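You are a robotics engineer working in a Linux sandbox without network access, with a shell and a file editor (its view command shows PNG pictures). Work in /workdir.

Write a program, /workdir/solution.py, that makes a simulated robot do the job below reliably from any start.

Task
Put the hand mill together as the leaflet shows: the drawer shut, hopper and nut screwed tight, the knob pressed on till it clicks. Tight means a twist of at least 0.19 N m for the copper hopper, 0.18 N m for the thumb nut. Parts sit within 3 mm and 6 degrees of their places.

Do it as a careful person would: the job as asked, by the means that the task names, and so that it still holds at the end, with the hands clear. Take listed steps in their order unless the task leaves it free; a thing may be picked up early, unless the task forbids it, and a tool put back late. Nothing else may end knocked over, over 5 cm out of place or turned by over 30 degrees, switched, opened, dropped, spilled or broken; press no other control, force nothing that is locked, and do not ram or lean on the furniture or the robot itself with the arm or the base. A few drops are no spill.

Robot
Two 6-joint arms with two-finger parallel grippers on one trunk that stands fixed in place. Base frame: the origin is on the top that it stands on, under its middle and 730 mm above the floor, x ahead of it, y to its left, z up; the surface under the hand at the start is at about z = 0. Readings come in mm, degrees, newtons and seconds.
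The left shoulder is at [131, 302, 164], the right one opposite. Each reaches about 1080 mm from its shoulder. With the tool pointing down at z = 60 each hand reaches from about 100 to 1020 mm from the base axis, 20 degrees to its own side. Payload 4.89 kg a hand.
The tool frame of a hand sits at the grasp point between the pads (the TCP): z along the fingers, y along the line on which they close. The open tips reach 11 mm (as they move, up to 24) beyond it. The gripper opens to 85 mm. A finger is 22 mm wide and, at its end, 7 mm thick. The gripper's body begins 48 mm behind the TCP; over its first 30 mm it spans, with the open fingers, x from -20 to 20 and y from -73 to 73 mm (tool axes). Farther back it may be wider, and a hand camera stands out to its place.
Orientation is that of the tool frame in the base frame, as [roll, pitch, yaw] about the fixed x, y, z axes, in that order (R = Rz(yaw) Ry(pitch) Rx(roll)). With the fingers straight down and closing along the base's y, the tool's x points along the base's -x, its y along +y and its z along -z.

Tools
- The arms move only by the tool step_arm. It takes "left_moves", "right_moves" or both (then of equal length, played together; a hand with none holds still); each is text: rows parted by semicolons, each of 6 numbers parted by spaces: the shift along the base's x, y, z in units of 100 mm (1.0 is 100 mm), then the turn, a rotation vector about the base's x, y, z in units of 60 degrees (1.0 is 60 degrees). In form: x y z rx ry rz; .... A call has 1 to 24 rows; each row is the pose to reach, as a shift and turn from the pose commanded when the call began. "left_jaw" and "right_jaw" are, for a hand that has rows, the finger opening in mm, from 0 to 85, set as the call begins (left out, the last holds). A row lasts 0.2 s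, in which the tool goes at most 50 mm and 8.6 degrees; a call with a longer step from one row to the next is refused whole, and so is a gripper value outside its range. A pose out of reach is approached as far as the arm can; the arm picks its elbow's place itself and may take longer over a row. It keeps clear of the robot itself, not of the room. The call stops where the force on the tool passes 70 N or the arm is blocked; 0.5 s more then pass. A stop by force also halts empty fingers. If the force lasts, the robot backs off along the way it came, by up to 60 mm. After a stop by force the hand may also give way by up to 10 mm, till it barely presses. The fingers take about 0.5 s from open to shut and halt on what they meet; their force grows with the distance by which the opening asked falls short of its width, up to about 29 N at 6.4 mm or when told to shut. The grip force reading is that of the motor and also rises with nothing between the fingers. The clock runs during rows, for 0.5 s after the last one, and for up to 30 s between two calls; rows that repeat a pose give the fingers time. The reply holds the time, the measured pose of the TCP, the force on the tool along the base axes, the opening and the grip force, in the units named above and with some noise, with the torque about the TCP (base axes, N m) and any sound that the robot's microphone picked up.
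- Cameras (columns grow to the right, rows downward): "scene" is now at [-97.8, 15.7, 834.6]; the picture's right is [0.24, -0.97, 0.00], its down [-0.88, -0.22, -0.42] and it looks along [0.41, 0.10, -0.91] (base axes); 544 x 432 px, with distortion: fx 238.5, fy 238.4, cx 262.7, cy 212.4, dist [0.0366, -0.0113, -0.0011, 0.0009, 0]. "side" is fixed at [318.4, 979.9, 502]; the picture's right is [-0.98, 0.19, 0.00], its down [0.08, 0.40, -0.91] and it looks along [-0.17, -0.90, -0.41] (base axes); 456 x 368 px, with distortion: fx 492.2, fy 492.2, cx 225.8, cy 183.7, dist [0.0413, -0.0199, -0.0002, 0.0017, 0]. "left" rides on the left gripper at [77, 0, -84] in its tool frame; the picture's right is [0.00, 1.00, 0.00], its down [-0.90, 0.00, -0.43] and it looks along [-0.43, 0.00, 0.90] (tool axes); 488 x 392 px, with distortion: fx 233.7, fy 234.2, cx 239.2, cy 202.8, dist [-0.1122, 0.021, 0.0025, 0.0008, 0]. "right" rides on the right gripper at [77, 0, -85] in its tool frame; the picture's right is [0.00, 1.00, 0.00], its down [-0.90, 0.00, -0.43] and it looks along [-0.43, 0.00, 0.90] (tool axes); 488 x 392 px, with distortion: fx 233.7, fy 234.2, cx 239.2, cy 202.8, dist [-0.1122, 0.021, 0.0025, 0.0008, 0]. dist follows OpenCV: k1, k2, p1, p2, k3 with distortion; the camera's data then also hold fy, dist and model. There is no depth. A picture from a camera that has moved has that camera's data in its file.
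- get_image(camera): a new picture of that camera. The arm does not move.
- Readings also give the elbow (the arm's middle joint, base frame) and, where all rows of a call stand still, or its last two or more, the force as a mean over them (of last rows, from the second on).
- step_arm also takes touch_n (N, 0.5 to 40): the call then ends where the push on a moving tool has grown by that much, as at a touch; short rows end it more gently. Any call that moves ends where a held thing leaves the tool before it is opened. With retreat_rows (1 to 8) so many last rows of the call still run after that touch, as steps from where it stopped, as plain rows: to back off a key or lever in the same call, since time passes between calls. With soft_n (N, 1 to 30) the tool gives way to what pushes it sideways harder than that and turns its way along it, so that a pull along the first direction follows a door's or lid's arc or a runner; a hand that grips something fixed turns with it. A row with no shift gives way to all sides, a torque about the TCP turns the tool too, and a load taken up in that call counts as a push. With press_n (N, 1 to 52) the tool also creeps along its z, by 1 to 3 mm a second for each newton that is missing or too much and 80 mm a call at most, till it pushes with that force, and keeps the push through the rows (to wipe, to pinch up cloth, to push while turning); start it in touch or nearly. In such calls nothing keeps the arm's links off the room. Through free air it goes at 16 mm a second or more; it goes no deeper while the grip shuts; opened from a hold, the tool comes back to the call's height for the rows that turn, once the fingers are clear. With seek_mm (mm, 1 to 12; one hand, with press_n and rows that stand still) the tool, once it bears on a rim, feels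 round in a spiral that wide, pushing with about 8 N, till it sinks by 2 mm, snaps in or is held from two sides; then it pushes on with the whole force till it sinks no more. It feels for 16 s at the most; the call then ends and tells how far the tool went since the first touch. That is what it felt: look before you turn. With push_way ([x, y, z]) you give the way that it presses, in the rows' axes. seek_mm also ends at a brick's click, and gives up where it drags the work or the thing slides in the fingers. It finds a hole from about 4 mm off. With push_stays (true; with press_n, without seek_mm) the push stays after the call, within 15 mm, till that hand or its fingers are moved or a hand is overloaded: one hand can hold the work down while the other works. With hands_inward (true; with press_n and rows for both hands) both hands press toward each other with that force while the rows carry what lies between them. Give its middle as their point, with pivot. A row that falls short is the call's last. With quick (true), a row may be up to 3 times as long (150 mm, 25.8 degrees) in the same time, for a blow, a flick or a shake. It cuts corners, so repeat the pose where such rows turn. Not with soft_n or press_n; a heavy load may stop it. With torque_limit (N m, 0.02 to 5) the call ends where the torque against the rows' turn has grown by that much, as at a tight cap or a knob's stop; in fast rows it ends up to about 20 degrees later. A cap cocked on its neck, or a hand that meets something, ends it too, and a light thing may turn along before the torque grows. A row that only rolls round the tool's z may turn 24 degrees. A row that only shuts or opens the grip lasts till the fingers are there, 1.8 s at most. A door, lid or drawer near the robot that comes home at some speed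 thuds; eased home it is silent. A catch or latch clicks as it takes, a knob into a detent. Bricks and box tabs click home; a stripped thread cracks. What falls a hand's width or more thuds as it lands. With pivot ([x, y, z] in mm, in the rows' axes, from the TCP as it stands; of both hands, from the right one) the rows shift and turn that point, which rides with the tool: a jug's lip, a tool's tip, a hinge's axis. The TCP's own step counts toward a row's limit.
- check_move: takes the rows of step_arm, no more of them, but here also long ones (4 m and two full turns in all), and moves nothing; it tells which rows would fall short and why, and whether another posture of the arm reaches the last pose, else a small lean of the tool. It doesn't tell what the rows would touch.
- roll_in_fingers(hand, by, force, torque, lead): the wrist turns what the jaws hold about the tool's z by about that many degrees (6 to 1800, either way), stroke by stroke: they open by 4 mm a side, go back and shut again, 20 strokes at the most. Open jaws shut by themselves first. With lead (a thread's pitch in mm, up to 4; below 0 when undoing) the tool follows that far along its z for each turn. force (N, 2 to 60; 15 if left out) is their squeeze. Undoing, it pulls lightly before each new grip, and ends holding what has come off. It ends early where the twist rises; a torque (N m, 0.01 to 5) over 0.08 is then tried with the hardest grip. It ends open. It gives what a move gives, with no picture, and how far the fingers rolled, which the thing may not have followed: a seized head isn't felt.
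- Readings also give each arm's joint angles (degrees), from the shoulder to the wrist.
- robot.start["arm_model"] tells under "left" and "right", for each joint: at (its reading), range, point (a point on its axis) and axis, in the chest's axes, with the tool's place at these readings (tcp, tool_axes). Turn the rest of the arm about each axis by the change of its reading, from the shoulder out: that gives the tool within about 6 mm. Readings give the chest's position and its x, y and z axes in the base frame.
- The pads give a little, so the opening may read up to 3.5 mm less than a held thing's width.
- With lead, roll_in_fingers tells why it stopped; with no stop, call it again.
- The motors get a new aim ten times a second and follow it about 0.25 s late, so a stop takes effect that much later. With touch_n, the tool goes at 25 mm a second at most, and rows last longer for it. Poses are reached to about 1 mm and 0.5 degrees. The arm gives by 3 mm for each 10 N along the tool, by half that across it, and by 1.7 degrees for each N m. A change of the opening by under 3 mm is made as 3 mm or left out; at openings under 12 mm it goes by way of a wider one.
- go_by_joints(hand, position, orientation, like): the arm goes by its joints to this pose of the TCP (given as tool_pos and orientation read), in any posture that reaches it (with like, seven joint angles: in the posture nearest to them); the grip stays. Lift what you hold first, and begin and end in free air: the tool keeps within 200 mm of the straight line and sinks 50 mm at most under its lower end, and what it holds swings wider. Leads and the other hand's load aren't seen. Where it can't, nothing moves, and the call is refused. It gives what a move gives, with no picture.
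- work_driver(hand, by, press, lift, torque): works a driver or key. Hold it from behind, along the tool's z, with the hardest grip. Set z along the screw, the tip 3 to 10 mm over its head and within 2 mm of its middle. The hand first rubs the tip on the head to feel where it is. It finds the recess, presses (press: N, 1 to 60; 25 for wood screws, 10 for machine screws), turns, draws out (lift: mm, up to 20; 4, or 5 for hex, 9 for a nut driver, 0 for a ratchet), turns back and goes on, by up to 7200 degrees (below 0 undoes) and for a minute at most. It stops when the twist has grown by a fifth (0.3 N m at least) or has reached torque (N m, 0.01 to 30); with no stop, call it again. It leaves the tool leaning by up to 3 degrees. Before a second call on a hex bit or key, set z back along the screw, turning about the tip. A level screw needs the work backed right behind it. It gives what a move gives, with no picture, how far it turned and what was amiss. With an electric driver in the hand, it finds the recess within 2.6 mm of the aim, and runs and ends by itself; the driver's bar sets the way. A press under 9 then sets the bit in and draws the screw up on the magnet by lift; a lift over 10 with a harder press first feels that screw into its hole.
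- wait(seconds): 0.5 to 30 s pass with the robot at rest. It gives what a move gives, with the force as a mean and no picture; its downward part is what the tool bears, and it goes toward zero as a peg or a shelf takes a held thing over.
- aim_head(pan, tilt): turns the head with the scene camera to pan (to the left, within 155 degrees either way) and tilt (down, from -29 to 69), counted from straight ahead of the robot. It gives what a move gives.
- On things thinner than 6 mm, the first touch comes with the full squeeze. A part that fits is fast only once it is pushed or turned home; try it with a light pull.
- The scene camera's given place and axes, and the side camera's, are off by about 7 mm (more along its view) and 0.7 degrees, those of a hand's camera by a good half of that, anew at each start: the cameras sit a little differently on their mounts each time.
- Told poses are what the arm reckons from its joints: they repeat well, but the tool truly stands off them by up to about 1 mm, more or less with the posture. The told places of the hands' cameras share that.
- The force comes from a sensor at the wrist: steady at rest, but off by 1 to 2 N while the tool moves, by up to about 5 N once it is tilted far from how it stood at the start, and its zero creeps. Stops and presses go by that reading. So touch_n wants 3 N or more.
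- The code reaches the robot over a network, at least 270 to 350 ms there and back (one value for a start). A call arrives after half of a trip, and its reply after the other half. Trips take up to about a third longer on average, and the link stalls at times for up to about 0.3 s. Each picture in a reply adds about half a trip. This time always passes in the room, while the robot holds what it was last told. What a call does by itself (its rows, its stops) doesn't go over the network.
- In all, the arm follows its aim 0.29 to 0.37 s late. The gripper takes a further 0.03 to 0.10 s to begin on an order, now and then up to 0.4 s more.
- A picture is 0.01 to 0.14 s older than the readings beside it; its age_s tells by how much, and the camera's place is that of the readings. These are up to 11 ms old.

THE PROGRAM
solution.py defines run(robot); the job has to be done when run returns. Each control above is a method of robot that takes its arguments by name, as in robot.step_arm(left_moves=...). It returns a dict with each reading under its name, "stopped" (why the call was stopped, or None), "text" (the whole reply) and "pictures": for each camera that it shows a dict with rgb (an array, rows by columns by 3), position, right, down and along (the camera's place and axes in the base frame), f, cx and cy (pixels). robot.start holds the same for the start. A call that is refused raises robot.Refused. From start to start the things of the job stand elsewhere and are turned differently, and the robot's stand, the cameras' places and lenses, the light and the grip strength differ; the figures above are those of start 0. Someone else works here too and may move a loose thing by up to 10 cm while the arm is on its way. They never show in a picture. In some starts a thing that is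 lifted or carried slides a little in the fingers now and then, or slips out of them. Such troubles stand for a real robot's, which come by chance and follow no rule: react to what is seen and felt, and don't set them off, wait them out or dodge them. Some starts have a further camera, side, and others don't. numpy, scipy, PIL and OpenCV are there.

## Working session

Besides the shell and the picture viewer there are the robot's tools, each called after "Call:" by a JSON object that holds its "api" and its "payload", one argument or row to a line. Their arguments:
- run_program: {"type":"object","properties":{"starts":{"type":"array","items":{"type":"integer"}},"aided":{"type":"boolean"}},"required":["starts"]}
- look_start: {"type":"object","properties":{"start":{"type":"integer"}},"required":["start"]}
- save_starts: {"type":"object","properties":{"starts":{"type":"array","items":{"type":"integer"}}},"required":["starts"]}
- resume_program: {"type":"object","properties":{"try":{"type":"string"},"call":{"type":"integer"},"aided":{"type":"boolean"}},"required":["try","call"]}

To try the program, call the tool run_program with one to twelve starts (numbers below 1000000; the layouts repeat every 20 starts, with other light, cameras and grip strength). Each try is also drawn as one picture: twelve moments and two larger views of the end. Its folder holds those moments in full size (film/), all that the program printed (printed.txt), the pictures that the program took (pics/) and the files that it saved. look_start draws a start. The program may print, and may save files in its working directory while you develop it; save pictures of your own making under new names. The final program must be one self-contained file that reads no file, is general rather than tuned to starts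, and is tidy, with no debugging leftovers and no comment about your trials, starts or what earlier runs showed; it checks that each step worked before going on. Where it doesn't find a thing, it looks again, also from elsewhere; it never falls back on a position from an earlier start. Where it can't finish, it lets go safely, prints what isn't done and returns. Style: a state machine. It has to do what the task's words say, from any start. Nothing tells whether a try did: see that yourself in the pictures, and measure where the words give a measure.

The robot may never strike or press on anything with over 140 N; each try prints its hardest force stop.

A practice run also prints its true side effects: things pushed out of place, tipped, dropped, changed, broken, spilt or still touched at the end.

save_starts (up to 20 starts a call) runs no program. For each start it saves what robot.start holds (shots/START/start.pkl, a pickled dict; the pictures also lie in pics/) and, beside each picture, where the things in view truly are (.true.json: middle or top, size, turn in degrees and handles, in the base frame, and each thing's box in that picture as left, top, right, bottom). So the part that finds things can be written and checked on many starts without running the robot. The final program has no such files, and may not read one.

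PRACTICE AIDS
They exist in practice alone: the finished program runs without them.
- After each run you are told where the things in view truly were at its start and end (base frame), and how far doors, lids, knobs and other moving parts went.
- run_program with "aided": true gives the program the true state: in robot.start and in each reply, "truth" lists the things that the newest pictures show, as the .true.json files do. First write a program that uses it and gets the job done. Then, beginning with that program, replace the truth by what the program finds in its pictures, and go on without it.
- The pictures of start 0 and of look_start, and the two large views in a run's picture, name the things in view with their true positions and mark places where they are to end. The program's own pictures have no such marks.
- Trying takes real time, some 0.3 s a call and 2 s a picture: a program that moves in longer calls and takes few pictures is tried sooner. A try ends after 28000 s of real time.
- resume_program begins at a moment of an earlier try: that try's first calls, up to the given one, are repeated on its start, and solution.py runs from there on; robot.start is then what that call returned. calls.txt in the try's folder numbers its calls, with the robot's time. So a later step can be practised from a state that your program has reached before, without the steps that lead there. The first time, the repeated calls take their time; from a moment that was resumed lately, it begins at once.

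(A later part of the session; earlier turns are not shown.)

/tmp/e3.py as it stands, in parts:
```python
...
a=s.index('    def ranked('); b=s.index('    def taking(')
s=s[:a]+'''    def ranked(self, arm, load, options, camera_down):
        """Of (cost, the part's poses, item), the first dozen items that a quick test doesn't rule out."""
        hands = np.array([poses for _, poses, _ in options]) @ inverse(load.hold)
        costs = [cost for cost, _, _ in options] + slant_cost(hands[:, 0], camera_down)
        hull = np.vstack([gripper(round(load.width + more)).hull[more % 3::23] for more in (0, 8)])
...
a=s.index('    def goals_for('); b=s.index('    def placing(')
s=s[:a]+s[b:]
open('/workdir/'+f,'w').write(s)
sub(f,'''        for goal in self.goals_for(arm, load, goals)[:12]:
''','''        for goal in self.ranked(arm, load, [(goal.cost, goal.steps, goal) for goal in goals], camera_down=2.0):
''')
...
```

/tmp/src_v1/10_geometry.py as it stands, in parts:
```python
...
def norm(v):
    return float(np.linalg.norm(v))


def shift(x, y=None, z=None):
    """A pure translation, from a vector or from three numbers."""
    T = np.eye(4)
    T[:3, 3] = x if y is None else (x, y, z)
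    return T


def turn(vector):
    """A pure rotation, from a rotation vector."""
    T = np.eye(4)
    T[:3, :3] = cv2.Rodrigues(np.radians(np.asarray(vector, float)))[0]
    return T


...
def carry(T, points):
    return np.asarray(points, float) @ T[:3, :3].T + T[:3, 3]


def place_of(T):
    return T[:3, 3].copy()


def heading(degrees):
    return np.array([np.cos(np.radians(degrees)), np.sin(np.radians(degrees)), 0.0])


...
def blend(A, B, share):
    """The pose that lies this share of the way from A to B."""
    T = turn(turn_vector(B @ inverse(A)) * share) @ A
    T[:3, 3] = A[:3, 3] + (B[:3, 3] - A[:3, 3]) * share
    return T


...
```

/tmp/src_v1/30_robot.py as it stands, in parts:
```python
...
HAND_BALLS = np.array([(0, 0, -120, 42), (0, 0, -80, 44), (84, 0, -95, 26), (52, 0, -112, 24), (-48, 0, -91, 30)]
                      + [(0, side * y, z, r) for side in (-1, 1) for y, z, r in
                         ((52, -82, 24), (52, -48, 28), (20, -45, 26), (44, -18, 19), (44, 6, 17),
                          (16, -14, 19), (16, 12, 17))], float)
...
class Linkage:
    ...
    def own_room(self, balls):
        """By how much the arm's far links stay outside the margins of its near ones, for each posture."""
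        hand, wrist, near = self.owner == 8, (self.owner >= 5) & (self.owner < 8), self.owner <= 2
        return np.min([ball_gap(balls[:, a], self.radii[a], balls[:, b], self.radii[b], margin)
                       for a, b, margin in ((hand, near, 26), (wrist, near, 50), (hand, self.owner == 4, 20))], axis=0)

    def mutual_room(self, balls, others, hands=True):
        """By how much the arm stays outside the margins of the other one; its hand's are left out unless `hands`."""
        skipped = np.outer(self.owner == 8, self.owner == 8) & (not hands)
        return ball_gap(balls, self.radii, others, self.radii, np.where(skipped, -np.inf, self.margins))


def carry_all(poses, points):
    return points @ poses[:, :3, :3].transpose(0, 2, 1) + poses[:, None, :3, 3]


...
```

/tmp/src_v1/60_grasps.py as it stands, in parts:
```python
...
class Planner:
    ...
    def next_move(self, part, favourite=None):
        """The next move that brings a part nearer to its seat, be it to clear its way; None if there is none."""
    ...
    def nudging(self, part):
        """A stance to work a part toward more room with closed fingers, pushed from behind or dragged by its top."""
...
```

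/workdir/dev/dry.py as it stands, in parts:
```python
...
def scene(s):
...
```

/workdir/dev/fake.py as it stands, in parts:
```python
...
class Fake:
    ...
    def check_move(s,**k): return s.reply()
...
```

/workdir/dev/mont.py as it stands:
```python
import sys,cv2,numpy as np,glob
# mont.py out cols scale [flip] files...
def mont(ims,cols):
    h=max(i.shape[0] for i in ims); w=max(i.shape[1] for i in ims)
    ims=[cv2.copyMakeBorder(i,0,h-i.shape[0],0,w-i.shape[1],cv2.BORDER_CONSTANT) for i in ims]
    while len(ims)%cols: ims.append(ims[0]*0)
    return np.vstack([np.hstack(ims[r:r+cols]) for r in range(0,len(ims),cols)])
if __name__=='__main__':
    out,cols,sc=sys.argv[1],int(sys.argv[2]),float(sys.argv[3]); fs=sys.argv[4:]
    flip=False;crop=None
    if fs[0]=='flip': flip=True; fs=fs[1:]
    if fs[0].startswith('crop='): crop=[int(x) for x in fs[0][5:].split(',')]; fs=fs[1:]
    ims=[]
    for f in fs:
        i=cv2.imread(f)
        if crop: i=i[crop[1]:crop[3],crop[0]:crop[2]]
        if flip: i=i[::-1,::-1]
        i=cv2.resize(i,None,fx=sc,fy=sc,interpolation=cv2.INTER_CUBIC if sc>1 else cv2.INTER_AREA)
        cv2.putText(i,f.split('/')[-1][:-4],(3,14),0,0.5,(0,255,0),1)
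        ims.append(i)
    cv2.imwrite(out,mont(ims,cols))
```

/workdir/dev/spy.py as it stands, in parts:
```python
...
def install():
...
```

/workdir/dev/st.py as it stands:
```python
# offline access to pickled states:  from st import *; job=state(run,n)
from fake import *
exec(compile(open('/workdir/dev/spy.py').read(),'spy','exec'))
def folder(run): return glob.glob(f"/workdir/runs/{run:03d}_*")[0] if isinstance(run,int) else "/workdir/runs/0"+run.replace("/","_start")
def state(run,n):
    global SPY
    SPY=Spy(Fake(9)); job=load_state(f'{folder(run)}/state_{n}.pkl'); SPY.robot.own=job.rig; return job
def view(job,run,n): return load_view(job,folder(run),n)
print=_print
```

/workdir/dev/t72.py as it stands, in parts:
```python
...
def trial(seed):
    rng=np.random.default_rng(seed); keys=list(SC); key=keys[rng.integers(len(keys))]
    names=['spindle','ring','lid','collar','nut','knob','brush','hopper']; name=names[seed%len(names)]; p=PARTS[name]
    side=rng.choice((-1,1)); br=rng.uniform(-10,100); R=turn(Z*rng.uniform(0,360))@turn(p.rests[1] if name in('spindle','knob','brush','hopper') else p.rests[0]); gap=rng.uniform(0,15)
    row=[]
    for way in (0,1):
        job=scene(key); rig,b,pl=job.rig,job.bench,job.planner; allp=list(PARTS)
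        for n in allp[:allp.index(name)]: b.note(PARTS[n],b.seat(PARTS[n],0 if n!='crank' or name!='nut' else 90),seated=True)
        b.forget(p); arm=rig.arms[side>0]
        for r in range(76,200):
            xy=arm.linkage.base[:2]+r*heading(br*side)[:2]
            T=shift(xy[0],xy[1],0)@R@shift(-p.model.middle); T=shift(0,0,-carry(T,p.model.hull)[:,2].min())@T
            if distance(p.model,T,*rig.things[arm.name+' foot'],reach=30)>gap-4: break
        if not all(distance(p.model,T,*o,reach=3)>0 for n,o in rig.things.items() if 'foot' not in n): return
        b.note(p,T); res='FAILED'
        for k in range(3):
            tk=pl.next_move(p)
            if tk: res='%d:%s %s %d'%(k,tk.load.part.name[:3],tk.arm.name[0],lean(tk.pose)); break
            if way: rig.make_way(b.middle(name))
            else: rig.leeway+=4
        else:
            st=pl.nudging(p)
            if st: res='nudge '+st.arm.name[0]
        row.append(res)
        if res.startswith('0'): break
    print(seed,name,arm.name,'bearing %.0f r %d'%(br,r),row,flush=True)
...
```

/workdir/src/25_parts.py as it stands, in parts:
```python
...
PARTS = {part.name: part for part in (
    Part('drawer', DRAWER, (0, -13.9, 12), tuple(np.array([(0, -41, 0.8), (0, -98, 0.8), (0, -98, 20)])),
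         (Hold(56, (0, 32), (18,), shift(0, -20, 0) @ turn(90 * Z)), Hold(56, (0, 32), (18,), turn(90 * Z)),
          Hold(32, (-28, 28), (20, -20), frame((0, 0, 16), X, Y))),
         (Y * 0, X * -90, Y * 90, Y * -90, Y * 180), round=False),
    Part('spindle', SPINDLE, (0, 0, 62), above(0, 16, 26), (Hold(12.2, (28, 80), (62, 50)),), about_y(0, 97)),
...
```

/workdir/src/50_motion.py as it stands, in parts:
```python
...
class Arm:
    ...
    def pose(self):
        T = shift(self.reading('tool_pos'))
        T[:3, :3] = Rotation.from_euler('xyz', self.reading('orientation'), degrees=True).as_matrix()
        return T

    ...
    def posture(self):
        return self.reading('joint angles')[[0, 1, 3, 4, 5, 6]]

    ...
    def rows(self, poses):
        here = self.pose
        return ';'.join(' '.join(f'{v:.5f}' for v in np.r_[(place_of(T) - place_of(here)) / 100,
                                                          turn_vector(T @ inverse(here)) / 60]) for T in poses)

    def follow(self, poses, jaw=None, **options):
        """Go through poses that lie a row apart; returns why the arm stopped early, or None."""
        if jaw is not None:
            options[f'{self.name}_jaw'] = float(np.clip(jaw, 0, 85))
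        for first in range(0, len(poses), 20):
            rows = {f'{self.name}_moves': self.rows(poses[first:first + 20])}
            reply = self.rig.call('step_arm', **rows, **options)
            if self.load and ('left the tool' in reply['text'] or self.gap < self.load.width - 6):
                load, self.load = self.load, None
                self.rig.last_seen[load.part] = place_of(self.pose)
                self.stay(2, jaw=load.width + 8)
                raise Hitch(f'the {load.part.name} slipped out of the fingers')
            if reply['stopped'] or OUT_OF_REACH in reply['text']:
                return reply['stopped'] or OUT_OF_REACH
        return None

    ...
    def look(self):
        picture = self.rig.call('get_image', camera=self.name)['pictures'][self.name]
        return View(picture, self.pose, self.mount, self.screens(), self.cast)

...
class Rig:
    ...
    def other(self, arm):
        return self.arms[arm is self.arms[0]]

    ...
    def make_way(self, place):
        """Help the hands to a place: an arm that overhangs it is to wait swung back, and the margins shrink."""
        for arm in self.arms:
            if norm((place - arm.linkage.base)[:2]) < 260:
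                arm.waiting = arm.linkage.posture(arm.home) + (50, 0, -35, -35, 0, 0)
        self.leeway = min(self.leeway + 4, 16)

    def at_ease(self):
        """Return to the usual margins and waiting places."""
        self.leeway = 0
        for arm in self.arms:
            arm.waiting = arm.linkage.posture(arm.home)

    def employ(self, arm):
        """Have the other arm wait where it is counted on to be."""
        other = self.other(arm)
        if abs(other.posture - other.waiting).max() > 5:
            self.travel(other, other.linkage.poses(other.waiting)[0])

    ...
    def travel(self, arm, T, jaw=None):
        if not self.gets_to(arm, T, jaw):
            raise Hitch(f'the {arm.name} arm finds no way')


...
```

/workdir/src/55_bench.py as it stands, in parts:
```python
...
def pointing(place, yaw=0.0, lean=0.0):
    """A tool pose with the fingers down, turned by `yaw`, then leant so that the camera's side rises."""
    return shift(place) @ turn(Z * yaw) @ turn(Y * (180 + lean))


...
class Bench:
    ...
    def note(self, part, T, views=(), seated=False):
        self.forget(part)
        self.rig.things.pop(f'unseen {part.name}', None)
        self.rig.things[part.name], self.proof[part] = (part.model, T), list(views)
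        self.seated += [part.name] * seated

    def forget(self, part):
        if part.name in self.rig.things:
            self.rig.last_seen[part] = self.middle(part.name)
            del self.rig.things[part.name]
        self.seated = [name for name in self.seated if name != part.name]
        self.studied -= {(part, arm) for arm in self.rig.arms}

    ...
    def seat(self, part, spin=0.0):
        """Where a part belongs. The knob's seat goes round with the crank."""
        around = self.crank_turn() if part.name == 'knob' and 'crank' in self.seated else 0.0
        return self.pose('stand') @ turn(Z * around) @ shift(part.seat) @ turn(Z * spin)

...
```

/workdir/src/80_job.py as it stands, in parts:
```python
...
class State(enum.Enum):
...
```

```bash
cd /workdir/dev; sed -i 's/rig.arms\[side>0\]/rig.arms[int(side>0)]/' t72.py; export OMP_NUM_THREADS=1 OPENBLAS_NUM_THREADS=1; timeout 560 python3 t72.py 0 16 > /tmp/a.txt 2>&1 & timeout 560 python3 t72.py 16 32 > /tmp/b.txt 2>&1; wait; cat /tmp/a.txt /tmp/b.txt
```

```text
0 spindle right bearing 20 r 129 ['0:spi r -37']
1 ring right bearing 95 r 109 ['0:rin r 50']
2 lid left bearing 23 r 102 ['0:lid r -40']
3 collar left bearing 16 r 97 ['nudge r', 'nudge r']
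4 nut right bearing 46 r 87 ['FAILED', 'nudge l']
5 knob right bearing 79 r 93 ['FAILED', 'nudge l']
6 brush right bearing 28 r 89 ['FAILED', 'nudge l']
7 hopper right bearing 89 r 107 ['FAILED', 'nudge l']
8 spindle left bearing 99 r 127 ['0:spi l 43']
9 ring right bearing 22 r 107 ['0:rin l 50']
11 collar left bearing 45 r 89 ['FAILED', 'nudge r']
12 nut left bearing 94 r 88 ['FAILED', 'FAILED']
13 knob right bearing 84 r 93 ['FAILED', 'FAILED']
14 brush right bearing 30 r 117 ['nudge l', '1:bru l -12']
15 hopper right bearing 80 r 115 ['0:hop r -42']
16 spindle right bearing 37 r 134 ['0:spi r -37']
17 ring right bearing 8 r 100 ['0:rin l -30']
18 lid left bearing 69 r 102 ['2:lid l 60', '1:lid r -30']
19 collar left bearing 92 r 89 ['FAILED', 'FAILED']
20 nut left bearing 41 r 93 ['FAILED', 'nudge r']
21 knob right bearing 57 r 91 ['FAILED', 'nudge l']
22 brush left bearing 12 r 111 ['nudge l', 'nudge l']
23 hopper right bearing 61 r 107 ['0:hop r -40']
24 spindle left bearing 35 r 96 ['nudge l', 'nudge l']
25 ring left bearing -10 r 100 ['0:rin r -30']
27 collar right bearing 25 r 93 ['nudge l', 'nudge l']
28 nut right bearing 87 r 86 ['FAILED', 'FAILED']
31 hopper right bearing -3 r 117 ['nudge r', 'nudge r']
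```

```bash
cd /workdir; ./go - 0 "job.steps and job.steps[0][1]=='drawer'"
```

```text
(no output)
```

Call:
{"api": "run_program", "payload": {
  "starts": [141,158],
  "aided": true
}}

```text
start 141: the program ran to its end; ended at 188 s after 65 calls; force stops 0; side effects: none; picture: runs/063_start141/film.png
truly, at the start (base frame, mm): hand mill stand middle [350.0, -50.0, 50.0], turned -90.0 degrees; spice drawer middle [302.0, 100.0, 30.0], turned -90.0 degrees; cone spindle middle [357.0, 346.0, 10.0], turned 172.0 degrees; grinding ring middle [424.0, 240.0, 24.0], turned 11.0 degrees; hopper lid middle [477.0, -227.0, 21.0], turned 20.0 degrees; setting collar middle [341.0, -365.0, 14.0], turned -48.0 degrees; mill crank middle [350.0, -192.0, 23.0], turned -54.0 degrees; mill brush middle [290.0, -318.0, 51.0], turned -90.0 degrees; copper hopper middle [430.0, 100.0, 42.0], turned -90.0 degrees; thumb nut middle [448.0, -348.0, 21.0], turned -36.0 degrees; crank knob middle [198.0, -282.0, 13.0], turned 127.0 degrees; lunch jar leaflet middle [627.0, 170.0, 133.0], turned -90.0 degrees; hand mill leaflet middle [627.0, -270.0, 133.0], turned -90.0 degrees; blue board middle [350.0, -50.0, 6.0], turned -90.0 degrees
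truly, at the end (base frame, mm): hand mill stand middle [350.0, -50.0, 50.0], turned -90.0 degrees; spice drawer middle [302.0, 100.0, 30.0], turned -90.0 degrees; cone spindle middle [357.0, 346.0, 10.0], turned 172.0 degrees; grinding ring middle [424.0, 240.0, 24.0], turned 11.0 degrees; hopper lid middle [477.0, -227.0, 21.0], turned 20.0 degrees; setting collar middle [341.0, -365.0, 14.0], turned -48.0 degrees; mill crank middle [350.0, -192.0, 23.0], turned -54.0 degrees; mill brush middle [290.0, -318.0, 51.0], turned -90.0 degrees; copper hopper middle [430.0, 100.0, 42.0], turned -90.0 degrees; thumb nut middle [448.0, -348.0, 21.0], turned -36.0 degrees; crank knob middle [198.0, -282.0, 13.0], turned 127.0 degrees; lunch jar leaflet middle [627.0, 170.0, 133.0], turned -90.0 degrees; hand mill leaflet middle [627.0, -270.0, 133.0], turned -90.0 degrees; blue board middle [350.0, -50.0, 6.0], turned -90.0 degrees; teal t-shirt middle [172.0, 690.0, 22.0], its own corners (two of the hem, then the upper outer ends) [[121.0, 667.0, 3.0], [176.0, 696.0, 2.0], [204.0, 628.0, 1.0], [128.0, 805.0, 2.0]], the middle of its top edge [217.0, 725.0, 2.0], 22% lying open
END #65 t 188 cpu 43

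start 158: the program ran to its end; ended at 189 s after 63 calls; force stops 0; side effects: none; picture: runs/063_start158/film.png
truly, at the start (base frame, mm): hand mill stand middle [300.0, -100.0, 50.0], turned -90.0 degrees; spice drawer middle [252.0, 50.0, 30.0], turned -90.0 degrees; cone spindle middle [399.0, 208.0, 67.0], turned -70.0 degrees; grinding ring middle [272.0, 174.0, 24.0], turned -80.0 degrees; hopper lid middle [437.0, -303.0, 19.0], turned -79.0 degrees; setting collar middle [438.0, -373.0, 13.0], turned 30.0 degrees; mill crank middle [295.0, -273.0, 23.0], turned -90.0 degrees; mill brush middle [240.0, -368.0, 51.0], turned -90.0 degrees; copper hopper middle [389.0, 107.0, 42.0], turned 177.0 degrees; thumb nut middle [160.0, -338.0, 15.0], turned -101.0 degrees; crank knob middle [187.0, -260.0, 28.0], turned 65.0 degrees; lunch jar leaflet middle [577.0, 120.0, 133.0], turned -90.0 degrees; hand mill leaflet middle [578.0, -336.0, 133.0], turned -90.0 degrees; blue board middle [300.0, -100.0, 6.0], turned -90.0 degrees
truly, at the end (base frame, mm): hand mill stand middle [300.0, -100.0, 50.0], turned -90.0 degrees; spice drawer middle [252.0, 50.0, 30.0], turned -90.0 degrees; cone spindle middle [399.0, 208.0, 67.0], turned -70.0 degrees; grinding ring middle [272.0, 174.0, 24.0], turned -80.0 degrees; hopper lid middle [437.0, -303.0, 19.0], turned -79.0 degrees; setting collar middle [438.0, -373.0, 13.0], turned 30.0 degrees; mill crank middle [295.0, -273.0, 23.0], turned -90.0 degrees; mill brush middle [240.0, -368.0, 51.0], turned -90.0 degrees; copper hopper middle [389.0, 107.0, 42.0], turned 177.0 degrees; thumb nut middle [160.0, -338.0, 15.0], turned -101.0 degrees; crank knob middle [187.0, -260.0, 28.0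], turned 65.0 degrees; hand mill leaflet middle [578.0, -336.0, 133.0], turned -90.0 degrees; lunch jar leaflet middle [577.0, 120.0, 133.0], turned -90.0 degrees
END #63 t 189 cpu 45
```

```bash
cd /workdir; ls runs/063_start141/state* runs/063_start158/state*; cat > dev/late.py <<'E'
# harness: go on from a survey's state as if all parts up to the knob were in
_load_state=load_state
def load_state(path):
    job=_load_state(path); b=job.bench; brush=PARTS['brush']
    for n,p in PARTS.items():
        if n!='brush': b.note(p,b.seat(p),seated=True)
    if '141' in path:
        b.forget(brush); job.rig.last_seen[brush]=np.array([280.,-300,100]); job.steps=[(State.CHECK,'brush'),(State.INSPECT,None)]
    else:
        b.note(brush,b.seat(brush),seated=True); job.steps=[(State.INSPECT,None)]
    return job
E
sed -n 425,456p runs/062_start141/calls.txt | tr '\n' ';' | sed 's/step_arm/S/g; s/get_image/I/g'; EXTRA=dev/late.py ./go 63/141 65
```

```text
runs/063_start141/state_0.pkl
runs/063_start141/state_65.pkl
runs/063_start158/state_0.pkl
runs/063_start158/state_63.pkl
425 1121.3 s S;426 1123.3 s S;427 1128.5 s S;428 1128.9 s I;429 1133.7 s S;430 1134.0 s I;431 1138.8 s S;432 1139.2 s I;433 1146.1 s S;434 1151.1 s S;435 1152.7 s S;436 1153.1 s I;437 1153.7 s check_move;438 1157.5 s S;439 1158.6 s S;440 1159.8 s S;441 1161.0 s S;442 1162.6 s S;443 1166.0 s S;444 1171.3 s S;445 1175.3 s S;446 1176.7 s S;447 1177.9 s S;448 1179.1 s S;449 1180.3 s S;450 1180.7 s I;451 1182.2 s S;452 1183.4 s S;453 1185.1 s S;454 1186.3 s S;455 1187.5 s S;456 1188.7 s S;RESUME='/workdir/runs/063_start141/state_65.pkl'
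```

Call:
{"api": "resume_program", "payload": {
  "try": "062_start141",
  "call": 508,
  "aided": true
}}

```text
start 141: the program ran to its end; ended at 2561 s after 378 calls; force stops 0; side effects: none; picture: runs/064_start141/film.png
truly, at the start (base frame, mm): hand mill stand middle [350.0, -50.0, 50.0], turned -90.0 degrees; spice drawer middle [302.0, 100.0, 30.0], turned -90.0 degrees; cone spindle middle [357.0, 346.0, 10.0], turned 172.0 degrees; grinding ring middle [424.0, 240.0, 24.0], turned 11.0 degrees; hopper lid middle [477.0, -227.0, 21.0], turned 20.0 degrees; setting collar middle [341.0, -365.0, 14.0], turned -48.0 degrees; mill crank middle [350.0, -192.0, 23.0], turned -54.0 degrees; mill brush middle [290.0, -318.0, 51.0], turned -90.0 degrees; copper hopper middle [430.0, 100.0, 42.0], turned -90.0 degrees; thumb nut middle [448.0, -348.0, 21.0], turned -36.0 degrees; crank knob middle [198.0, -282.0, 13.0], turned 127.0 degrees; lunch jar leaflet middle [627.0, 170.0, 133.0], turned -90.0 degrees; hand mill leaflet middle [627.0, -270.0, 133.0], turned -90.0 degrees; blue board middle [350.0, -50.0, 6.0], turned -90.0 degrees
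truly, at the end (base frame, mm): hand mill stand middle [349.0, -50.0, 50.0], turned -90.0 degrees; spice drawer middle [346.0, -49.0, 42.0], turned -90.0 degrees; cone spindle middle [364.0, -49.0, 129.0], turned 85.0 degrees; grinding ring middle [365.0, -50.0, 92.0], turned -17.0 degrees; hopper lid middle [364.0, -50.0, 143.0], turned 54.0 degrees; setting collar middle [365.0, -49.0, 158.0], turned 61.0 degrees; mill crank middle [364.0, -87.0, 174.0], turned -90.0 degrees; mill brush middle [148.0, -360.0, 8.0], turned -113.0 degrees; copper hopper middle [364.0, -50.0, 110.0], turned -98.0 degrees; thumb nut middle [364.0, -49.0, 181.0], turned -171.0 degrees; crank knob middle [364.0, -127.0, 188.0], turned -124.0 degrees; hand mill leaflet middle [627.0, -270.0, 133.0], turned -90.0 degrees; lunch jar leaflet middle [627.0, 170.0, 133.0], turned -90.0 degrees
Hitch: no hand can take the brush
Hitch: the left hand met something: out of reach
Hitch: the left hand met something: out of reach
Hitch: the left hand met something: out of reach
Hitch: the left hand met something: out of reach
Hitch: the left hand met something: out of reach
Hitch: the right hand met something: out of reach
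Hitch: the left hand met something: out of reach
Hitch: the left hand met something: out of reach
Hitch: the left hand met something: out of reach
Hitch: the left hand met something: out of reach
Hitch: the right hand met something: out of reach
Hitch: the right hand met something: out of reach
Hitch: the left hand met something: out of reach
Hitch: the right hand met something: out of reach
Hitch: the left hand met something: out of reach
Hitch: the right hand met something: out of reach
Hitch: the right hand met something: out of reach
Hitch: the right hand met something: out of reach
Not done: put the brush in
Not done: look the mill over
END #443 t 2561 cpu 217
```

```bash
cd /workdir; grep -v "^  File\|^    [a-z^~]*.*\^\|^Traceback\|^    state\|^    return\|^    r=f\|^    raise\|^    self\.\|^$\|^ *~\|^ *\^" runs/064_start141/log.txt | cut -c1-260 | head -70
```

```text
    #0 note drawer [347.5, -49.8, 41.4] seated off 0.0
    #0 note spindle [364.8, -49.8, 129.0] seated off 0.0
    #0 note ring [364.8, -49.8, 91.7] seated off 0.0
    #0 note hopper [364.8, -49.8, 109.7] seated off 0.0
    #0 note lid [364.8, -49.8, 142.9] seated off 0.0
    #0 note collar [364.8, -49.8, 158.9] seated off 0.0
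    #0 note crank [364.7, -87.7, 174.0] seated off 0.0
    #0 note nut [364.8, -49.8, 180.7] seated off 0.0
    #0 note knob [364.7, -127.8, 188.1] seated off 0.0
[FIND brush] #65 t 1283 cpu 1
    search {'brush': 0.57}
    #72 note brush [149.0, -360.5, 8.2] err [1.0, -0.5, 0.2] tilt 88/88 sc 0.55 0.57 0.57
    #76 note brush [148.5, -359.6, 8.1] err [0.5, 0.4, 0.1] tilt 88/88 sc 0.12 0.74 0.65
[TAKE brush] #76 t 1318 cpu 6
    plan None
    #87 note brush [148.3, -360.3, 8.2] err [0.3, -0.3, 0.2] tilt 88/88 sc 0.12 0.56 0.56
Hitch: no hand can take the brush
[RECOVER brush] #87 t 1350 cpu 11
[TAKE brush] #87 t 1350 cpu 11
    plan None
    #102 note brush [148.3, -360.5, 8.1] err [0.3, -0.5, 0.1] tilt 88/88 sc 0.13 0.61 0.60
[NUDGE brush] #102 t 1395 cpu 16
      #103 step_arm left {'left_jaw': 0.0} at [144.7, -312.9, 201.9] F [-1.0, 0.9, -0.2]: None | gap 0.0 grip 16.5
      #104 step_arm left {'left_jaw': 0.0} at [135.2, -309.6, 112.0] F [-0.8, 0.6, 1.1]: None | gap 0.0 grip 16.7
      #105 step_arm left {'touch_n': 6} at [130.8, -317.3, 90.4] F [-1.1, 1.4, 1.8]: None | left hand out of reach, approached as far as the arm can: row 5 (row 5: the arm would meet the robot's body; short by 6.0 mm and 0.0 degrees)
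Hitch: the left hand met something: out of reach
[RECOVER brush] #105 t 1412 cpu 18
[TAKE brush] #105 t 1412 cpu 18
    plan None
    #120 note brush [148.3, -360.4, 8.1] err [0.3, -0.4, 0.1] tilt 88/88 sc 0.19 0.60 0.60
[NUDGE brush] #120 t 1454 cpu 24
      #121 step_arm left {'left_jaw': 0.0} at [140.7, -306.2, 242.0] F [-0.4, 0.7, 0.8]: None | gap 0.0 grip 16.3
      #122 step_arm left {'left_jaw': 0.0} at [123.2, -296.1, 110.8] F [-1.2, 0.4, 0.6]: None | gap 0.0 grip 16.8
      #123 step_arm left {'left_jaw': 0.0} at [123.5, -293.0, 105.3] F [-0.4, 1.6, 0.5]: None | gap 0.0 grip 16.6
      #124 step_arm left {'touch_n': 6} at [122.3, -312.0, 78.2] F [-1.3, 0.6, 1.2]: None | left hand out of reach, approached as far as the arm can: row 7 (row 7: the arm would meet the robot's body; short by 9.0 mm and 0.0 degrees)
Hitch: the left hand met something: out of reach
[RECOVER brush] #124 t 1472 cpu 25
[TAKE brush] #125 t 1474 cpu 25
    plan None
    #135 note brush [148.4, -360.4, 8.2] err [0.4, -0.4, 0.2] tilt 88/88 sc 0.14 0.54 0.54
[NUDGE brush] #135 t 1504 cpu 30
      #136 step_arm left {'left_jaw': 0.0} at [168.5, -344.9, 104.4] F [-0.4, 1.2, 2.3]: None | gap 0.0 grip 16.9
      #137 step_arm left {'touch_n': 6} at [155.4, -345.0, 86.4] F [0.4, 1.7, 1.5]: None | left hand out of reach, approached as far as the arm can: row 5 (row 5: the arm would meet the robot's body; short by 6.0 mm and 0.0 degrees)
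Hitch: the left hand met something: out of reach
[RECOVER brush] #137 t 1511 cpu 31
[FIND brush] #138 t 1513 cpu 31
    search {'brush': 0.48}
    #146 note brush [147.8, -360.4, 8.0] err [-0.2, -0.4, -0.0] tilt 88/88 sc 0.47 0.27 0.26
    #157 note brush [148.5, -360.4, 8.2] err [0.5, -0.4, 0.2] tilt 88/88 sc 0.48 0.54 0.53
[TAKE brush] #157 t 1567 cpu 36
    plan None
    #167 note brush [148.3, -360.4, 8.1] err [0.3, -0.4, 0.1] tilt 88/88 sc 0.19 0.53 0.52
[NUDGE brush] #167 t 1604 cpu 48
      #168 step_arm left {'left_jaw': 0.0} at [170.4, -331.9, 103.3] F [0.4, 1.1, 0.8]: None | gap 0.0 grip 16.7
      #169 step_arm left {'left_jaw': 0.0} at [167.5, -346.0, 105.1] F [-0.3, 1.8, 1.6]: None | gap 0.0 grip 16.5
      #170 step_arm left {'touch_n': 6} at [155.8, -346.0, 88.2] F [0.7, 1.6, 1.4]: None | left hand out of reach, approached as far as the arm can: row 5 (row 5: the arm would meet the robot's body; short by 9.0 mm and 0.0 degrees)
Hitch: the left hand met something: out of reach
[RECOVER brush] #170 t 1618 cpu 48
[TAKE brush] #171 t 1620 cpu 48
    plan None
    #181 note brush [148.3, -360.5, 8.1] err [0.3, -0.5, 0.1] tilt 88/88 sc 0.24 0.52 0.49
[NUDGE brush] #181 t 1652 cpu 59
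      #182 step_arm left {'left_jaw': 0.0} at [164.6, -332.1, 208.8] F [0.0, 0.7, 0.2]: None | gap 0.0 grip 16.3
      #183 step_arm left {'left_jaw': 0.0} at [157.3, -341.2, 97.2] F [-0.2, 1.1, 0.6]: None | gap 0.0 grip 16.4
      #184 step_arm left {'touch_n': 6} at [157.2, -373.4, 50.1] F [-1.5, 1.5, 1.2]: None | left hand out of reach, approached as far as the arm can: row 11 (row 11: the arm would meet the robot's body; short by 7.0 mm and 0.0 degrees)
Hitch: the left hand met something: out of reach
[RECOVER brush] #184 t 1670 cpu 59
[TAKE brush] #185 t 1672 cpu 59
    plan None
    #196 note brush [148.5, -360.3, 8.1] err [0.5, -0.3, 0.1] tilt 88/88 sc 0.21 0.50 0.50
```

```bash
cd /workdir; cp dev/sol_v3.py.txt solution.py; ls runs/064_start141/state*; grep "out of reach, appr" runs/064_start141/log.txt | sed 's/.*step_arm//; s/F \[.*approached as far as the arm can//' | cut -c1-170; cat dev/load.py | head -20
```

```text
runs/064_start141/state_105.pkl
runs/064_start141/state_125.pkl
runs/064_start141/state_138.pkl
runs/064_start141/state_157.pkl
runs/064_start141/state_171.pkl
runs/064_start141/state_185.pkl
runs/064_start141/state_200.pkl
runs/064_start141/state_218.pkl
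runs/064_start141/state_238.pkl
runs/064_start141/state_252.pkl
runs/064_start141/state_266.pkl
runs/064_start141/state_286.pkl
runs/064_start141/state_300.pkl
runs/064_start141/state_315.pkl
runs/064_start141/state_329.pkl
runs/064_start141/state_347.pkl
runs/064_start141/state_362.pkl
runs/064_start141/state_375.pkl
runs/064_start141/state_392.pkl
runs/064_start141/state_410.pkl
runs/064_start141/state_424.pkl
runs/064_start141/state_441.pkl
runs/064_start141/state_65.pkl
runs/064_start141/state_76.pkl
runs/064_start141/state_87.pkl
 left {'touch_n': 6} at [130.8, -317.3, 90.4] : row 5 (row 5: the arm would meet the robot's body; short by 6.0 mm and 0.0 degrees)
 left {'touch_n': 6} at [122.3, -312.0, 78.2] : row 7 (row 7: the arm would meet the robot's body; short by 9.0 mm and 0.0 degrees)
 left {'touch_n': 6} at [155.4, -345.0, 86.4] : row 5 (row 5: the arm would meet the robot's body; short by 6.0 mm and 0.0 degrees)
 left {'touch_n': 6} at [155.8, -346.0, 88.2] : row 5 (row 5: the arm would meet the robot's body; short by 9.0 mm and 0.0 degrees)
 left {'touch_n': 6} at [157.2, -373.4, 50.1] : row 11 (row 11: the arm would meet the robot's body; short by 7.0 mm and 0.0 degrees)
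 right {'touch_n': 6} at [133.8, -312.6, 73.4] : row 7 (row 7: the arm would meet the robot's body; short by 7.0 mm and 0.0 degrees)
 left {'touch_n': 6} at [157.2, -373.5, 50.7] : row 11 (row 11: the arm would meet the robot's body; short by 7.0 mm and 0.0 degrees)
 left {'touch_n': 6} at [157.5, -374.1, 50.0] : row 11 (row 11: the arm would meet the robot's body; short by 7.0 mm and 0.0 degrees)
 left {'touch_n': 6} at [151.8, -337.7, 82.2] : row 6 (row 6: the arm would meet the robot's body; short by 7.0 mm and 0.0 degrees)
 left {'touch_n': 6} at [157.2, -373.8, 50.1] : row 11 (row 11: the arm would meet the robot's body; short by 8.0 mm and 0.0 degrees)
 right {'touch_n': 6} at [133.6, -312.5, 76.8] : row 6 (row 6: the arm would meet the robot's body; short by 4.0 mm and 0.0 degrees)
 right {'touch_n': 6} at [133.4, -312.7, 75.8] : row 6 (row 6: the arm would meet the robot's body; short by 4.0 mm and 0.0 degrees)
 left {'touch_n': 6} at [157.1, -372.8, 51.0] : row 11 (row 11: the arm would meet the robot's body; short by 8.0 mm and 0.0 degrees)
 right {'touch_n': 6} at [101.2, -303.3, 63.8] : row 8 (row 8: the arm would meet the robot's body; short by 9.0 mm and 0.0 degrees)
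 left {'touch_n': 6} at [157.2, -373.4, 51.4] : row 11 (row 11: the arm would meet the robot's body; short by 8.0 mm and 0.0 degrees)
 right {'touch_n': 6} at [133.1, -312.4, 74.5] : row 7 (row 7: the arm would meet the robot's body; short by 8.0 mm and 0.0 degrees)
 right {'touch_n': 6} at [101.5, -303.1, 64.2] : row 8 (row 8: the arm would meet the robot's body; short by 9.0 mm and 0.0 degrees)
 right {'touch_n': 6} at [133.6, -312.7, 71.7] : row 7 (row 7: the arm would meet the robot's body; short by 5.0 mm and 0.0 degrees)
import glob,sys,pickle,time,json
sys.path.insert(0,'/workdir/dev')
from mont import mont
for _f in sorted(glob.glob('/workdir/src/*.py')):
    exec(compile(open(_f).read(),_f,'exec'))
np.set_printoptions(precision=2,suppress=True,linewidth=160)
def overlay(view,items,c=None,rad=None,size=480,flip=True,blockers=()):
    img=np.uint8(np.clip(view.rgb[...,::-1],0,255))
    if c is None: c=carry(items[0][1],items[0][0].middle)
    if rad is None: rad=items[0][0].radius*1.15
    uv=view.project(np.array(c,float)); r=rad*view.focal[0]/norm(c-view.eye); s=size/(2*r)
    sg=-1 if flip else 1
    M=np.array([[sg*s,0,size/2-sg*s*uv[0]],[0,sg*s,size/2-sg*s*uv[1]]])
    out=cv2.warpAffine(img,M,(size,size),flags=cv2.INTER_CUBIC)
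    for m,T in items:
        t=Trace(view,m,T,blockers)
        for p,w in zip(view.project(carry(T,t.points))@M[:,:2].T+M[:,2],t.weight):
            cv2.circle(out,tuple(np.int32(np.round(p*8))),9,(0,255,0) if w>0.9 else (255,255,0) if w>0.4 else (255,0,255),-1,cv2.LINE_AA,3)
    return out
def true_pose(t,model):
```

```bash
cd /workdir/dev; cat > t73.py <<'E'
from st import *
job=state('64/141',87); rig,b,pl=job.rig,job.bench,job.planner; p=PARTS['brush']
T=b.pose('brush'); print('ends',carry(T,[Z*0,Z*57,Z*75]).round(), 'waiting',[a.waiting.round() for a in rig.arms], rig.leeway)
print([k for k in rig.things])
for lee in (0,4,8,12,16):
    rig.leeway=lee; t0=time.time()
    tk=pl.next_move(p); print(lee,tk and (tk.arm.name,tk.pose.round(2)),time.time()-t0)
    st=pl.nudging(p); print('  nudge',st and (st.arm.name,st.choice,place_of(st.stroke[1]).round(),st.stroke[1][:3,2].round(2)))
E
export OMP_NUM_THREADS=1 OPENBLAS_NUM_THREADS=1; timeout 500 python3 t73.py; grep -h "meet the robot\|would meet" ../runs/0[3-6]*/log.txt | sed 's/.*(row [0-9]*: //; s/;.*//' | sort | uniq -c
```

```text
ends [[ 183. -375.    7.]
 [ 130. -353.    9.]
 [ 114. -346.    9.]] waiting [array([-10., -19.,  95.,  76.,  90., -10.]), array([ 40., -19.,  60.,  41.,  90., -10.])] 4
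['pole', 'left foot', 'right foot', 'board', 'stand', 'leaflet -1', 'leaflet 1', 'drawer', 'spindle', 'ring', 'hopper', 'lid', 'collar', 'crank', 'nut', 'knob', 'brush']
0 None 2.101802110671997
  nudge ('left', (array([30.  , 51.96,  0.  ]), True), array([ 128., -340.,   36.]), array([-0.29, -0.5 , -0.82]))
4 None 1.4994051456451416
  nudge ('left', (array([54.,  0.,  0.]), True), array([ 132., -338.,   31.]), array([-0.77, -0.  , -0.64]))
8 None 1.5290255546569824
  nudge ('left', (array([30.  , 51.96,  0.  ]), True), array([ 120., -335.,   36.]), array([-0.29, -0.5 , -0.82]))
12 None 2.482853889465332
  nudge ('left', (array([54.,  0.,  0.]), True), array([ 132., -347.,   31.]), array([-0.77, -0.  , -0.64]))
16 None 4.945725440979004
  nudge ('left', (array([ 0., 60.,  0.]), False), array([ 157., -381.,   28.]), array([-0.  , -0.57, -0.82]))
     42 the arm would meet the other arm
     27 the arm would meet the robot's body
```

```bash
cd /workdir; sed -n 36,105p src/25_parts.py; cat > dev/probe2.py <<'E'
# harness: ask the robot how near its hands may come to the right arm's foot
def run(robot):
    global SPY
    SPY=Spy(robot); install(); job=load_state(RESUME); job.rig.readings.update(robot.start); rig=job.rig
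    L,R=rig.arms; base=R.linkage.base*(1,1,0); out=[]
    for arm in (L,R):
        if arm is L: rig.make_way(base)
        else: rig.at_ease()
        rig.employ(arm); rig.travel(arm,pointing((330,-300,260)),30)
        for br,z,lean,roll in itertools.product((0,30,60,85),(20,55),(0,25,50),(0,90,180,270)):
            way=heading(br); rs=np.arange(200,85,-5.)
            poses=[pointing(base+way*r+Z*z,br,lean)@turn(Z*roll) for r in rs]
            if any(arm.linkage.posture(T) is None for T in poses[:8]): continue
            first=shift(way*60+Z*80)@poses[0]
            try: text=robot.check_move(**{arm.name+'_moves':arm.rows([first]+poses)})['text']
            except robot.Refused as e: text='refused '+str(e)
            out.append((arm.name,br,z,lean,roll,poses,text,rig.other(arm).posture))
    _pk.dump(out,open('probe.pkl','wb')); _print(len(out),out[3][6][:900])
E
EXTRA=dev/probe2.py ./go 63/141 65
```

```text
              Lathe(BRISTLE, [(0, 57.8), (6.85, 57.8), (9.1, 74.8), (0, 74.8)]))


@dataclass(frozen=True, eq=False)
class Hold:
    """A line on which the pads can meet a part. In the frame `at` it runs along z, and the pads close along y."""
    width: float
    span: tuple      # where the line begins and ends
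    heights: tuple   # the points on it to take the part by, best first
    at: np.ndarray = field(default_factory=lambda: np.eye(4))


@dataclass(frozen=True, eq=False)
class Part:
    name: str
    model: Model
    seat: tuple          # where it belongs, in the stand's frame
    entry: tuple         # from the seat to where it is let go, to the mouth of its fit, and to free air
    holds: tuple         # the first is for setting it in; the others only serve to shift it
    rests: tuple         # the turns in which it can lie on a flat top: upright, a quarter turn from that, others
    round: bool = True
    blind: bool = False  # only a blind hole tells its underside from its top

    @property
    def width(self):
        return self.holds[0].width

    def flipped(self, T):
        """The pose in which it lies at the same place with its ends swapped."""
        return T @ turn_about(self.model.middle, 180 * Y)


def by_faces(model, inner, outer):
    """The hold by both end faces of a round part that lies on its side, between these radii."""
    length = model.high[2]
    return Hold(length, (inner, outer), ((inner + outer) / 2,), frame(Z * length / 2, X, Y))


def about_y(*angles):
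    return tuple(Y * angle for angle in angles)


def above(*heights):
    return tuple(Z * height for height in heights)


# In the order of the leaflet.
PARTS = {part.name: part for part in (
    Part('drawer', DRAWER, (0, -13.9, 12), tuple(np.array([(0, -41, 0.8), (0, -98, 0.8), (0, -98, 20)])),
         (Hold(56, (0, 32), (18,), shift(0, -20, 0) @ turn(90 * Z)), Hold(56, (0, 32), (18,), turn(90 * Z)),
          Hold(32, (-28, 28), (20, -20), frame((0, 0, 16), X, Y))),
         (Y * 0, X * -90, Y * 90, Y * -90, Y * 180), round=False),
    Part('spindle', SPINDLE, (0, 0, 62), above(0, 16, 26), (Hold(12.2, (28, 80), (62, 50)),), about_y(0, 97)),
    Part('ring', RING, (0, 0, 68), above(0, 11, 114),
         (Hold(45, (0, 24), (18, 13)), by_faces(RING, 17, 22)), about_y(0, 90)),
    Part('hopper', HOPPER, (0, 0, 68), above(6, 11, 114), (Hold(58, (0, 60), (52, 40)),), about_y(0, 90)),
    Part('lid', LID, (0, 0, 122), above(0, 52, 62), (Hold(57.6, (6, 17.8), (13, 10)),), about_y(0, 90, 180)),
    Part('collar', COLLAR, (0, 0, 142), above(0, 32, 42),
         (Hold(31.8, (0, 9.5), (5.5,)), by_faces(COLLAR, 5, 15)), about_y(0, 90)),
    Part('crank', CRANK, (0, 0, 151.5), above(0, 23, 33),
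         (Hold(22, (0, 9), (5.5,)), Hold(13.8, (1, 8.5), (6.5,), shift(33, 0, 0)),
          Hold(5.2, (1.5, 12), (6,), shift(CRANK_PIN) @ turn(90 * Z)),
          Hold(9, (-11, 11), (3, -3), frame((0, 0, 4.5), Y, X))),
         (Y * 0, Y * -90, X * 90, X * -90, Y * 187.7), round=False),
    Part('nut', NUT, (0, 0, 160.5), above(6, 14, 30),
         (Hold(26, (0, 13), (7,)), by_faces(NUT, -4, 4)), about_y(0, 90, 180), blind=True),
    Part('knob', KNOB, (CRANK_PIN[0], 0, 160.5), above(0, 15, 32),
         (Hold(28, (17, 27), (22,)), by_faces(KNOB, -4, 4)), about_y(0, 81, 180)),
    Part('brush', BRUSH, tuple(SOCKET), above(0, 24, 34), (Hold(13.8, (0, 57), (44, 36)),), about_y(0, 88)))}
RESUME='/workdir/runs/063_start141/state_65.pkl'
```

Call:
{"api": "resume_program", "payload": {
  "try": "063_start141",
  "call": 65,
  "aided": true
}}

```text
start 141: the program ran to its end; ended at 256 s after 150 calls; force stops 0; side effects: none; picture: runs/065_start141/film.png
truly, at the start (base frame, mm): hand mill stand middle [350.0, -50.0, 50.0], turned -90.0 degrees; spice drawer middle [302.0, 100.0, 30.0], turned -90.0 degrees; cone spindle middle [357.0, 346.0, 10.0], turned 172.0 degrees; grinding ring middle [424.0, 240.0, 24.0], turned 11.0 degrees; hopper lid middle [477.0, -227.0, 21.0], turned 20.0 degrees; setting collar middle [341.0, -365.0, 14.0], turned -48.0 degrees; mill crank middle [350.0, -192.0, 23.0], turned -54.0 degrees; mill brush middle [290.0, -318.0, 51.0], turned -90.0 degrees; copper hopper middle [430.0, 100.0, 42.0], turned -90.0 degrees; thumb nut middle [448.0, -348.0, 21.0], turned -36.0 degrees; crank knob middle [198.0, -282.0, 13.0], turned 127.0 degrees; lunch jar leaflet middle [627.0, 170.0, 133.0], turned -90.0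 degrees; hand mill leaflet middle [627.0, -270.0, 133.0], turned -90.0 degrees; blue board middle [350.0, -50.0, 6.0], turned -90.0 degrees
truly, at the end (base frame, mm): hand mill stand middle [350.0, -50.0, 50.0], turned -90.0 degrees; spice drawer middle [302.0, 100.0, 30.0], turned -90.0 degrees; cone spindle middle [357.0, 346.0, 10.0], turned 172.0 degrees; grinding ring middle [424.0, 240.0, 24.0], turned 11.0 degrees; hopper lid middle [477.0, -227.0, 21.0], turned 20.0 degrees; setting collar middle [341.0, -365.0, 14.0], turned -48.0 degrees; mill crank middle [350.0, -192.0, 23.0], turned -54.0 degrees; mill brush middle [290.0, -318.0, 51.0], turned -90.0 degrees; copper hopper middle [430.0, 100.0, 42.0], turned -90.0 degrees; thumb nut middle [448.0, -348.0, 21.0], turned -36.0 degrees; crank knob middle [198.0, -282.0, 13.0], turned 127.0 degrees; hand mill leaflet middle [627.0, -270.0, 133.0], turned -90.0 degrees; blue board middle [350.0, -50.0, 6.0], turned -90.0 degrees; lunch jar leaflet middle [627.0, 170.0, 133.0], turned -90.0 degrees
146 left hand would fall short: row 11, 12, 13, 14, 15, 16, 17, 18, 19, 20, 21, 22, 23, 24 (row 11: the arm would meet the robot's body; short by 6.0 mm and 0.0 degrees; no clear posture reaches the last pose from here)
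```

```bash
cd /workdir; cp dev/sol_v3.py.txt solution.py
```

```text
(no output)
```

```bash
cd /workdir/dev; cat > t74.py <<'E'
from dry import *
import re
job=scene('start1'); rig=job.rig; out=pickle.load(open('/workdir/runs/065_start141/probe.pkl','rb'))
base=rig.arms[1].linkage.base
D=[]
for name,br,z,lean,roll,poses,text,oq in out:
    arm=rig.arms[name=='right']; m=re.search(r'fall short: row (\d+)(.*?)\(row \d+: (.*?);',text)
    k=int(m[1])-2 if m else len(poses); why=m[3][:40] if m else 'none'
    rooms=[]
    for T in poses:
        q=arm.linkage.posture(T)
        if q is None: rooms.append(-99); continue
        balls,_=arm.linkage.balls(q); o=rig.other(arm).linkage.balls(oq)[0]
        rooms.append(min(arm.linkage.own_room(balls)[0],arm.linkage.mutual_room(balls,o,False)[0]))
    rooms=np.array(rooms); mine=np.argmax(rooms<0) if (rooms<0).any() else len(poses)
    D.append((name,br,z,lean,roll,200-5*k,200-5*mine,why,poses,k))
import collections
for name in ('left','right'):
  for z in (20,55):
    for lean in (0,25,50):
      print(name,z,lean,' | '.join(' '.join('%d/%d%s'%(d[5],d[6],'' if 'body' in d[7] else '*') for d in D if d[:4]==(name,br,z,lean)) for br in (0,30,60,85)))
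print(collections.Counter(d[7] for d in D))
pickle.dump(D,open('/tmp/D.pkl','wb'))
E
export OMP_NUM_THREADS=1 OPENBLAS_NUM_THREADS=1; python3 t74.py
```

```text
left 20 0 170/185* 155/150 205/155* 155/150 | 170/185* 150/150 130/155* | 175/185* 160/150 135/155* 205/150* | 175/200* 185/200* 175/200* 205/200*
left 20 25 205/140* 205/135* 205/110* 205/135* | 120/140* 125/135 100/110 | 125/145* 130/135 105/110 205/135* | 155/190* 135/165* 125/170* 205/165*
left 20 50  | 95/100 120/120 95/100 | 100/100 125/120 100/100 205/120* | 190/135 190/145 190/130 205/145*
left 55 0 170/190* 140/155* 205/160* 140/155* | 175/190* 140/155* 130/160* | 180/195* 145/155* 135/160* 205/155* | 200/200* 190/200* 180/200* 205/200*
left 55 25 205/145* 205/130* 205/115* 205/130* | 120/145* 125/130 115/115 | 125/145* 130/130 120/120 205/130* | 155/185* 150/185* 150/175* 205/185*
left 55 50  | 120/95 125/125 120/95 | 125/95 130/125 125/95 205/125* | 160/155 155/155 160/155 205/155*
right 20 0  |  |  | 
right 20 25 130/160 130/155 130/140 130/155 | 130/160 130/155 130/140 130/155 | 130/160 130/155 130/140 130/155 | 130/160 130/155 130/140 130/155
right 20 50 100/120 125/140 100/120 125/140 | 95/120 120/140 95/120 120/140 | 100/120 125/140 100/120 125/140 | 95/120 120/140 95/120 120/140
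right 55 0  |  |  | 
right 55 25 130/160 130/150 120/150 130/150 | 130/160 130/150 120/150 125/150 | 130/160 130/150 120/150 130/150 | 130/160 130/150 120/150 120/150
right 55 50 125/115 130/145 125/115 130/145 | 120/115 125/145 120/115 125/145 | 125/115 130/145 125/115 130/145 | 120/115 125/145 120/115 125/145
Counter({"the arm would meet the robot's body": 94, 'the arm would meet the other arm': 30, 'joint 6 at its end (1 is at the shoulder': 14, 'joint 3 at its end (1 is at the shoulder': 8})
```

```bash
cd /workdir/dev; cat > t75.py <<'E'
from load import *
from scipy.optimize import least_squares
D=[d for d in pickle.load(open('/tmp/D.pkl','rb')) if 'body' in d[7] and 0<d[9]<len(d[8]) and d[5]<150]
P=np.array([blend(d[8][d[9]-1],d[8][d[9]],.5) for d in D]); base=np.array([60,-420.1,0]); print(len(P))
def f(balls,z0):
    c=carry_all(P,balls[:,:3])-base; c[...,2]-=np.clip(c[...,2],z0,200)
    return np.linalg.norm(c,axis=-1)-balls[:,3]
for z0 in (0,40,60,80,100,120,140):
    g=f(HAND_BALLS,z0).min(1); print(z0,g.mean().round(1),g.std().round(1),g.min().round(),g.max().round())
def model(v): return np.array([(0,0,v[0],0),(0,v[1],v[2],v[3]),(0,-v[1],v[2],v[3])])
best=[]
rng=np.random.default_rng(0)
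for k in range(30):
    r=least_squares(lambda v:f(model(v),v[4]).min(1)-v[5],np.array([10,40,-10,0,80,110])+rng.normal(size=6)*15); best.append((r.cost,r.x,abs(r.fun).max()))
for c,x,m in sorted(best,key=lambda b:b[0])[:3]: print(np.sqrt(2*c/len(P)).round(1),x.round(),m.round())
E
export OMP_NUM_THREADS=1 OPENBLAS_NUM_THREADS=1; python3 t75.py
```

```text
84
0 79.8 10.6 63.0 102.0
40 80.4 10.4 63.0 102.0
60 82.1 10.5 63.0 103.0
80 84.5 11.8 64.0 107.0
100 88.0 13.8 67.0 114.0
120 91.5 15.6 67.0 123.0
140 96.0 17.3 69.0 134.0
6.3 [-51.  15.  -2. -23.  81. 148.] 23.0
6.4 [166.  12. -36.   6.  83. 135.] 18.0
6.4 [166.  12. -36.   6.  83. 135.] 18.0
```

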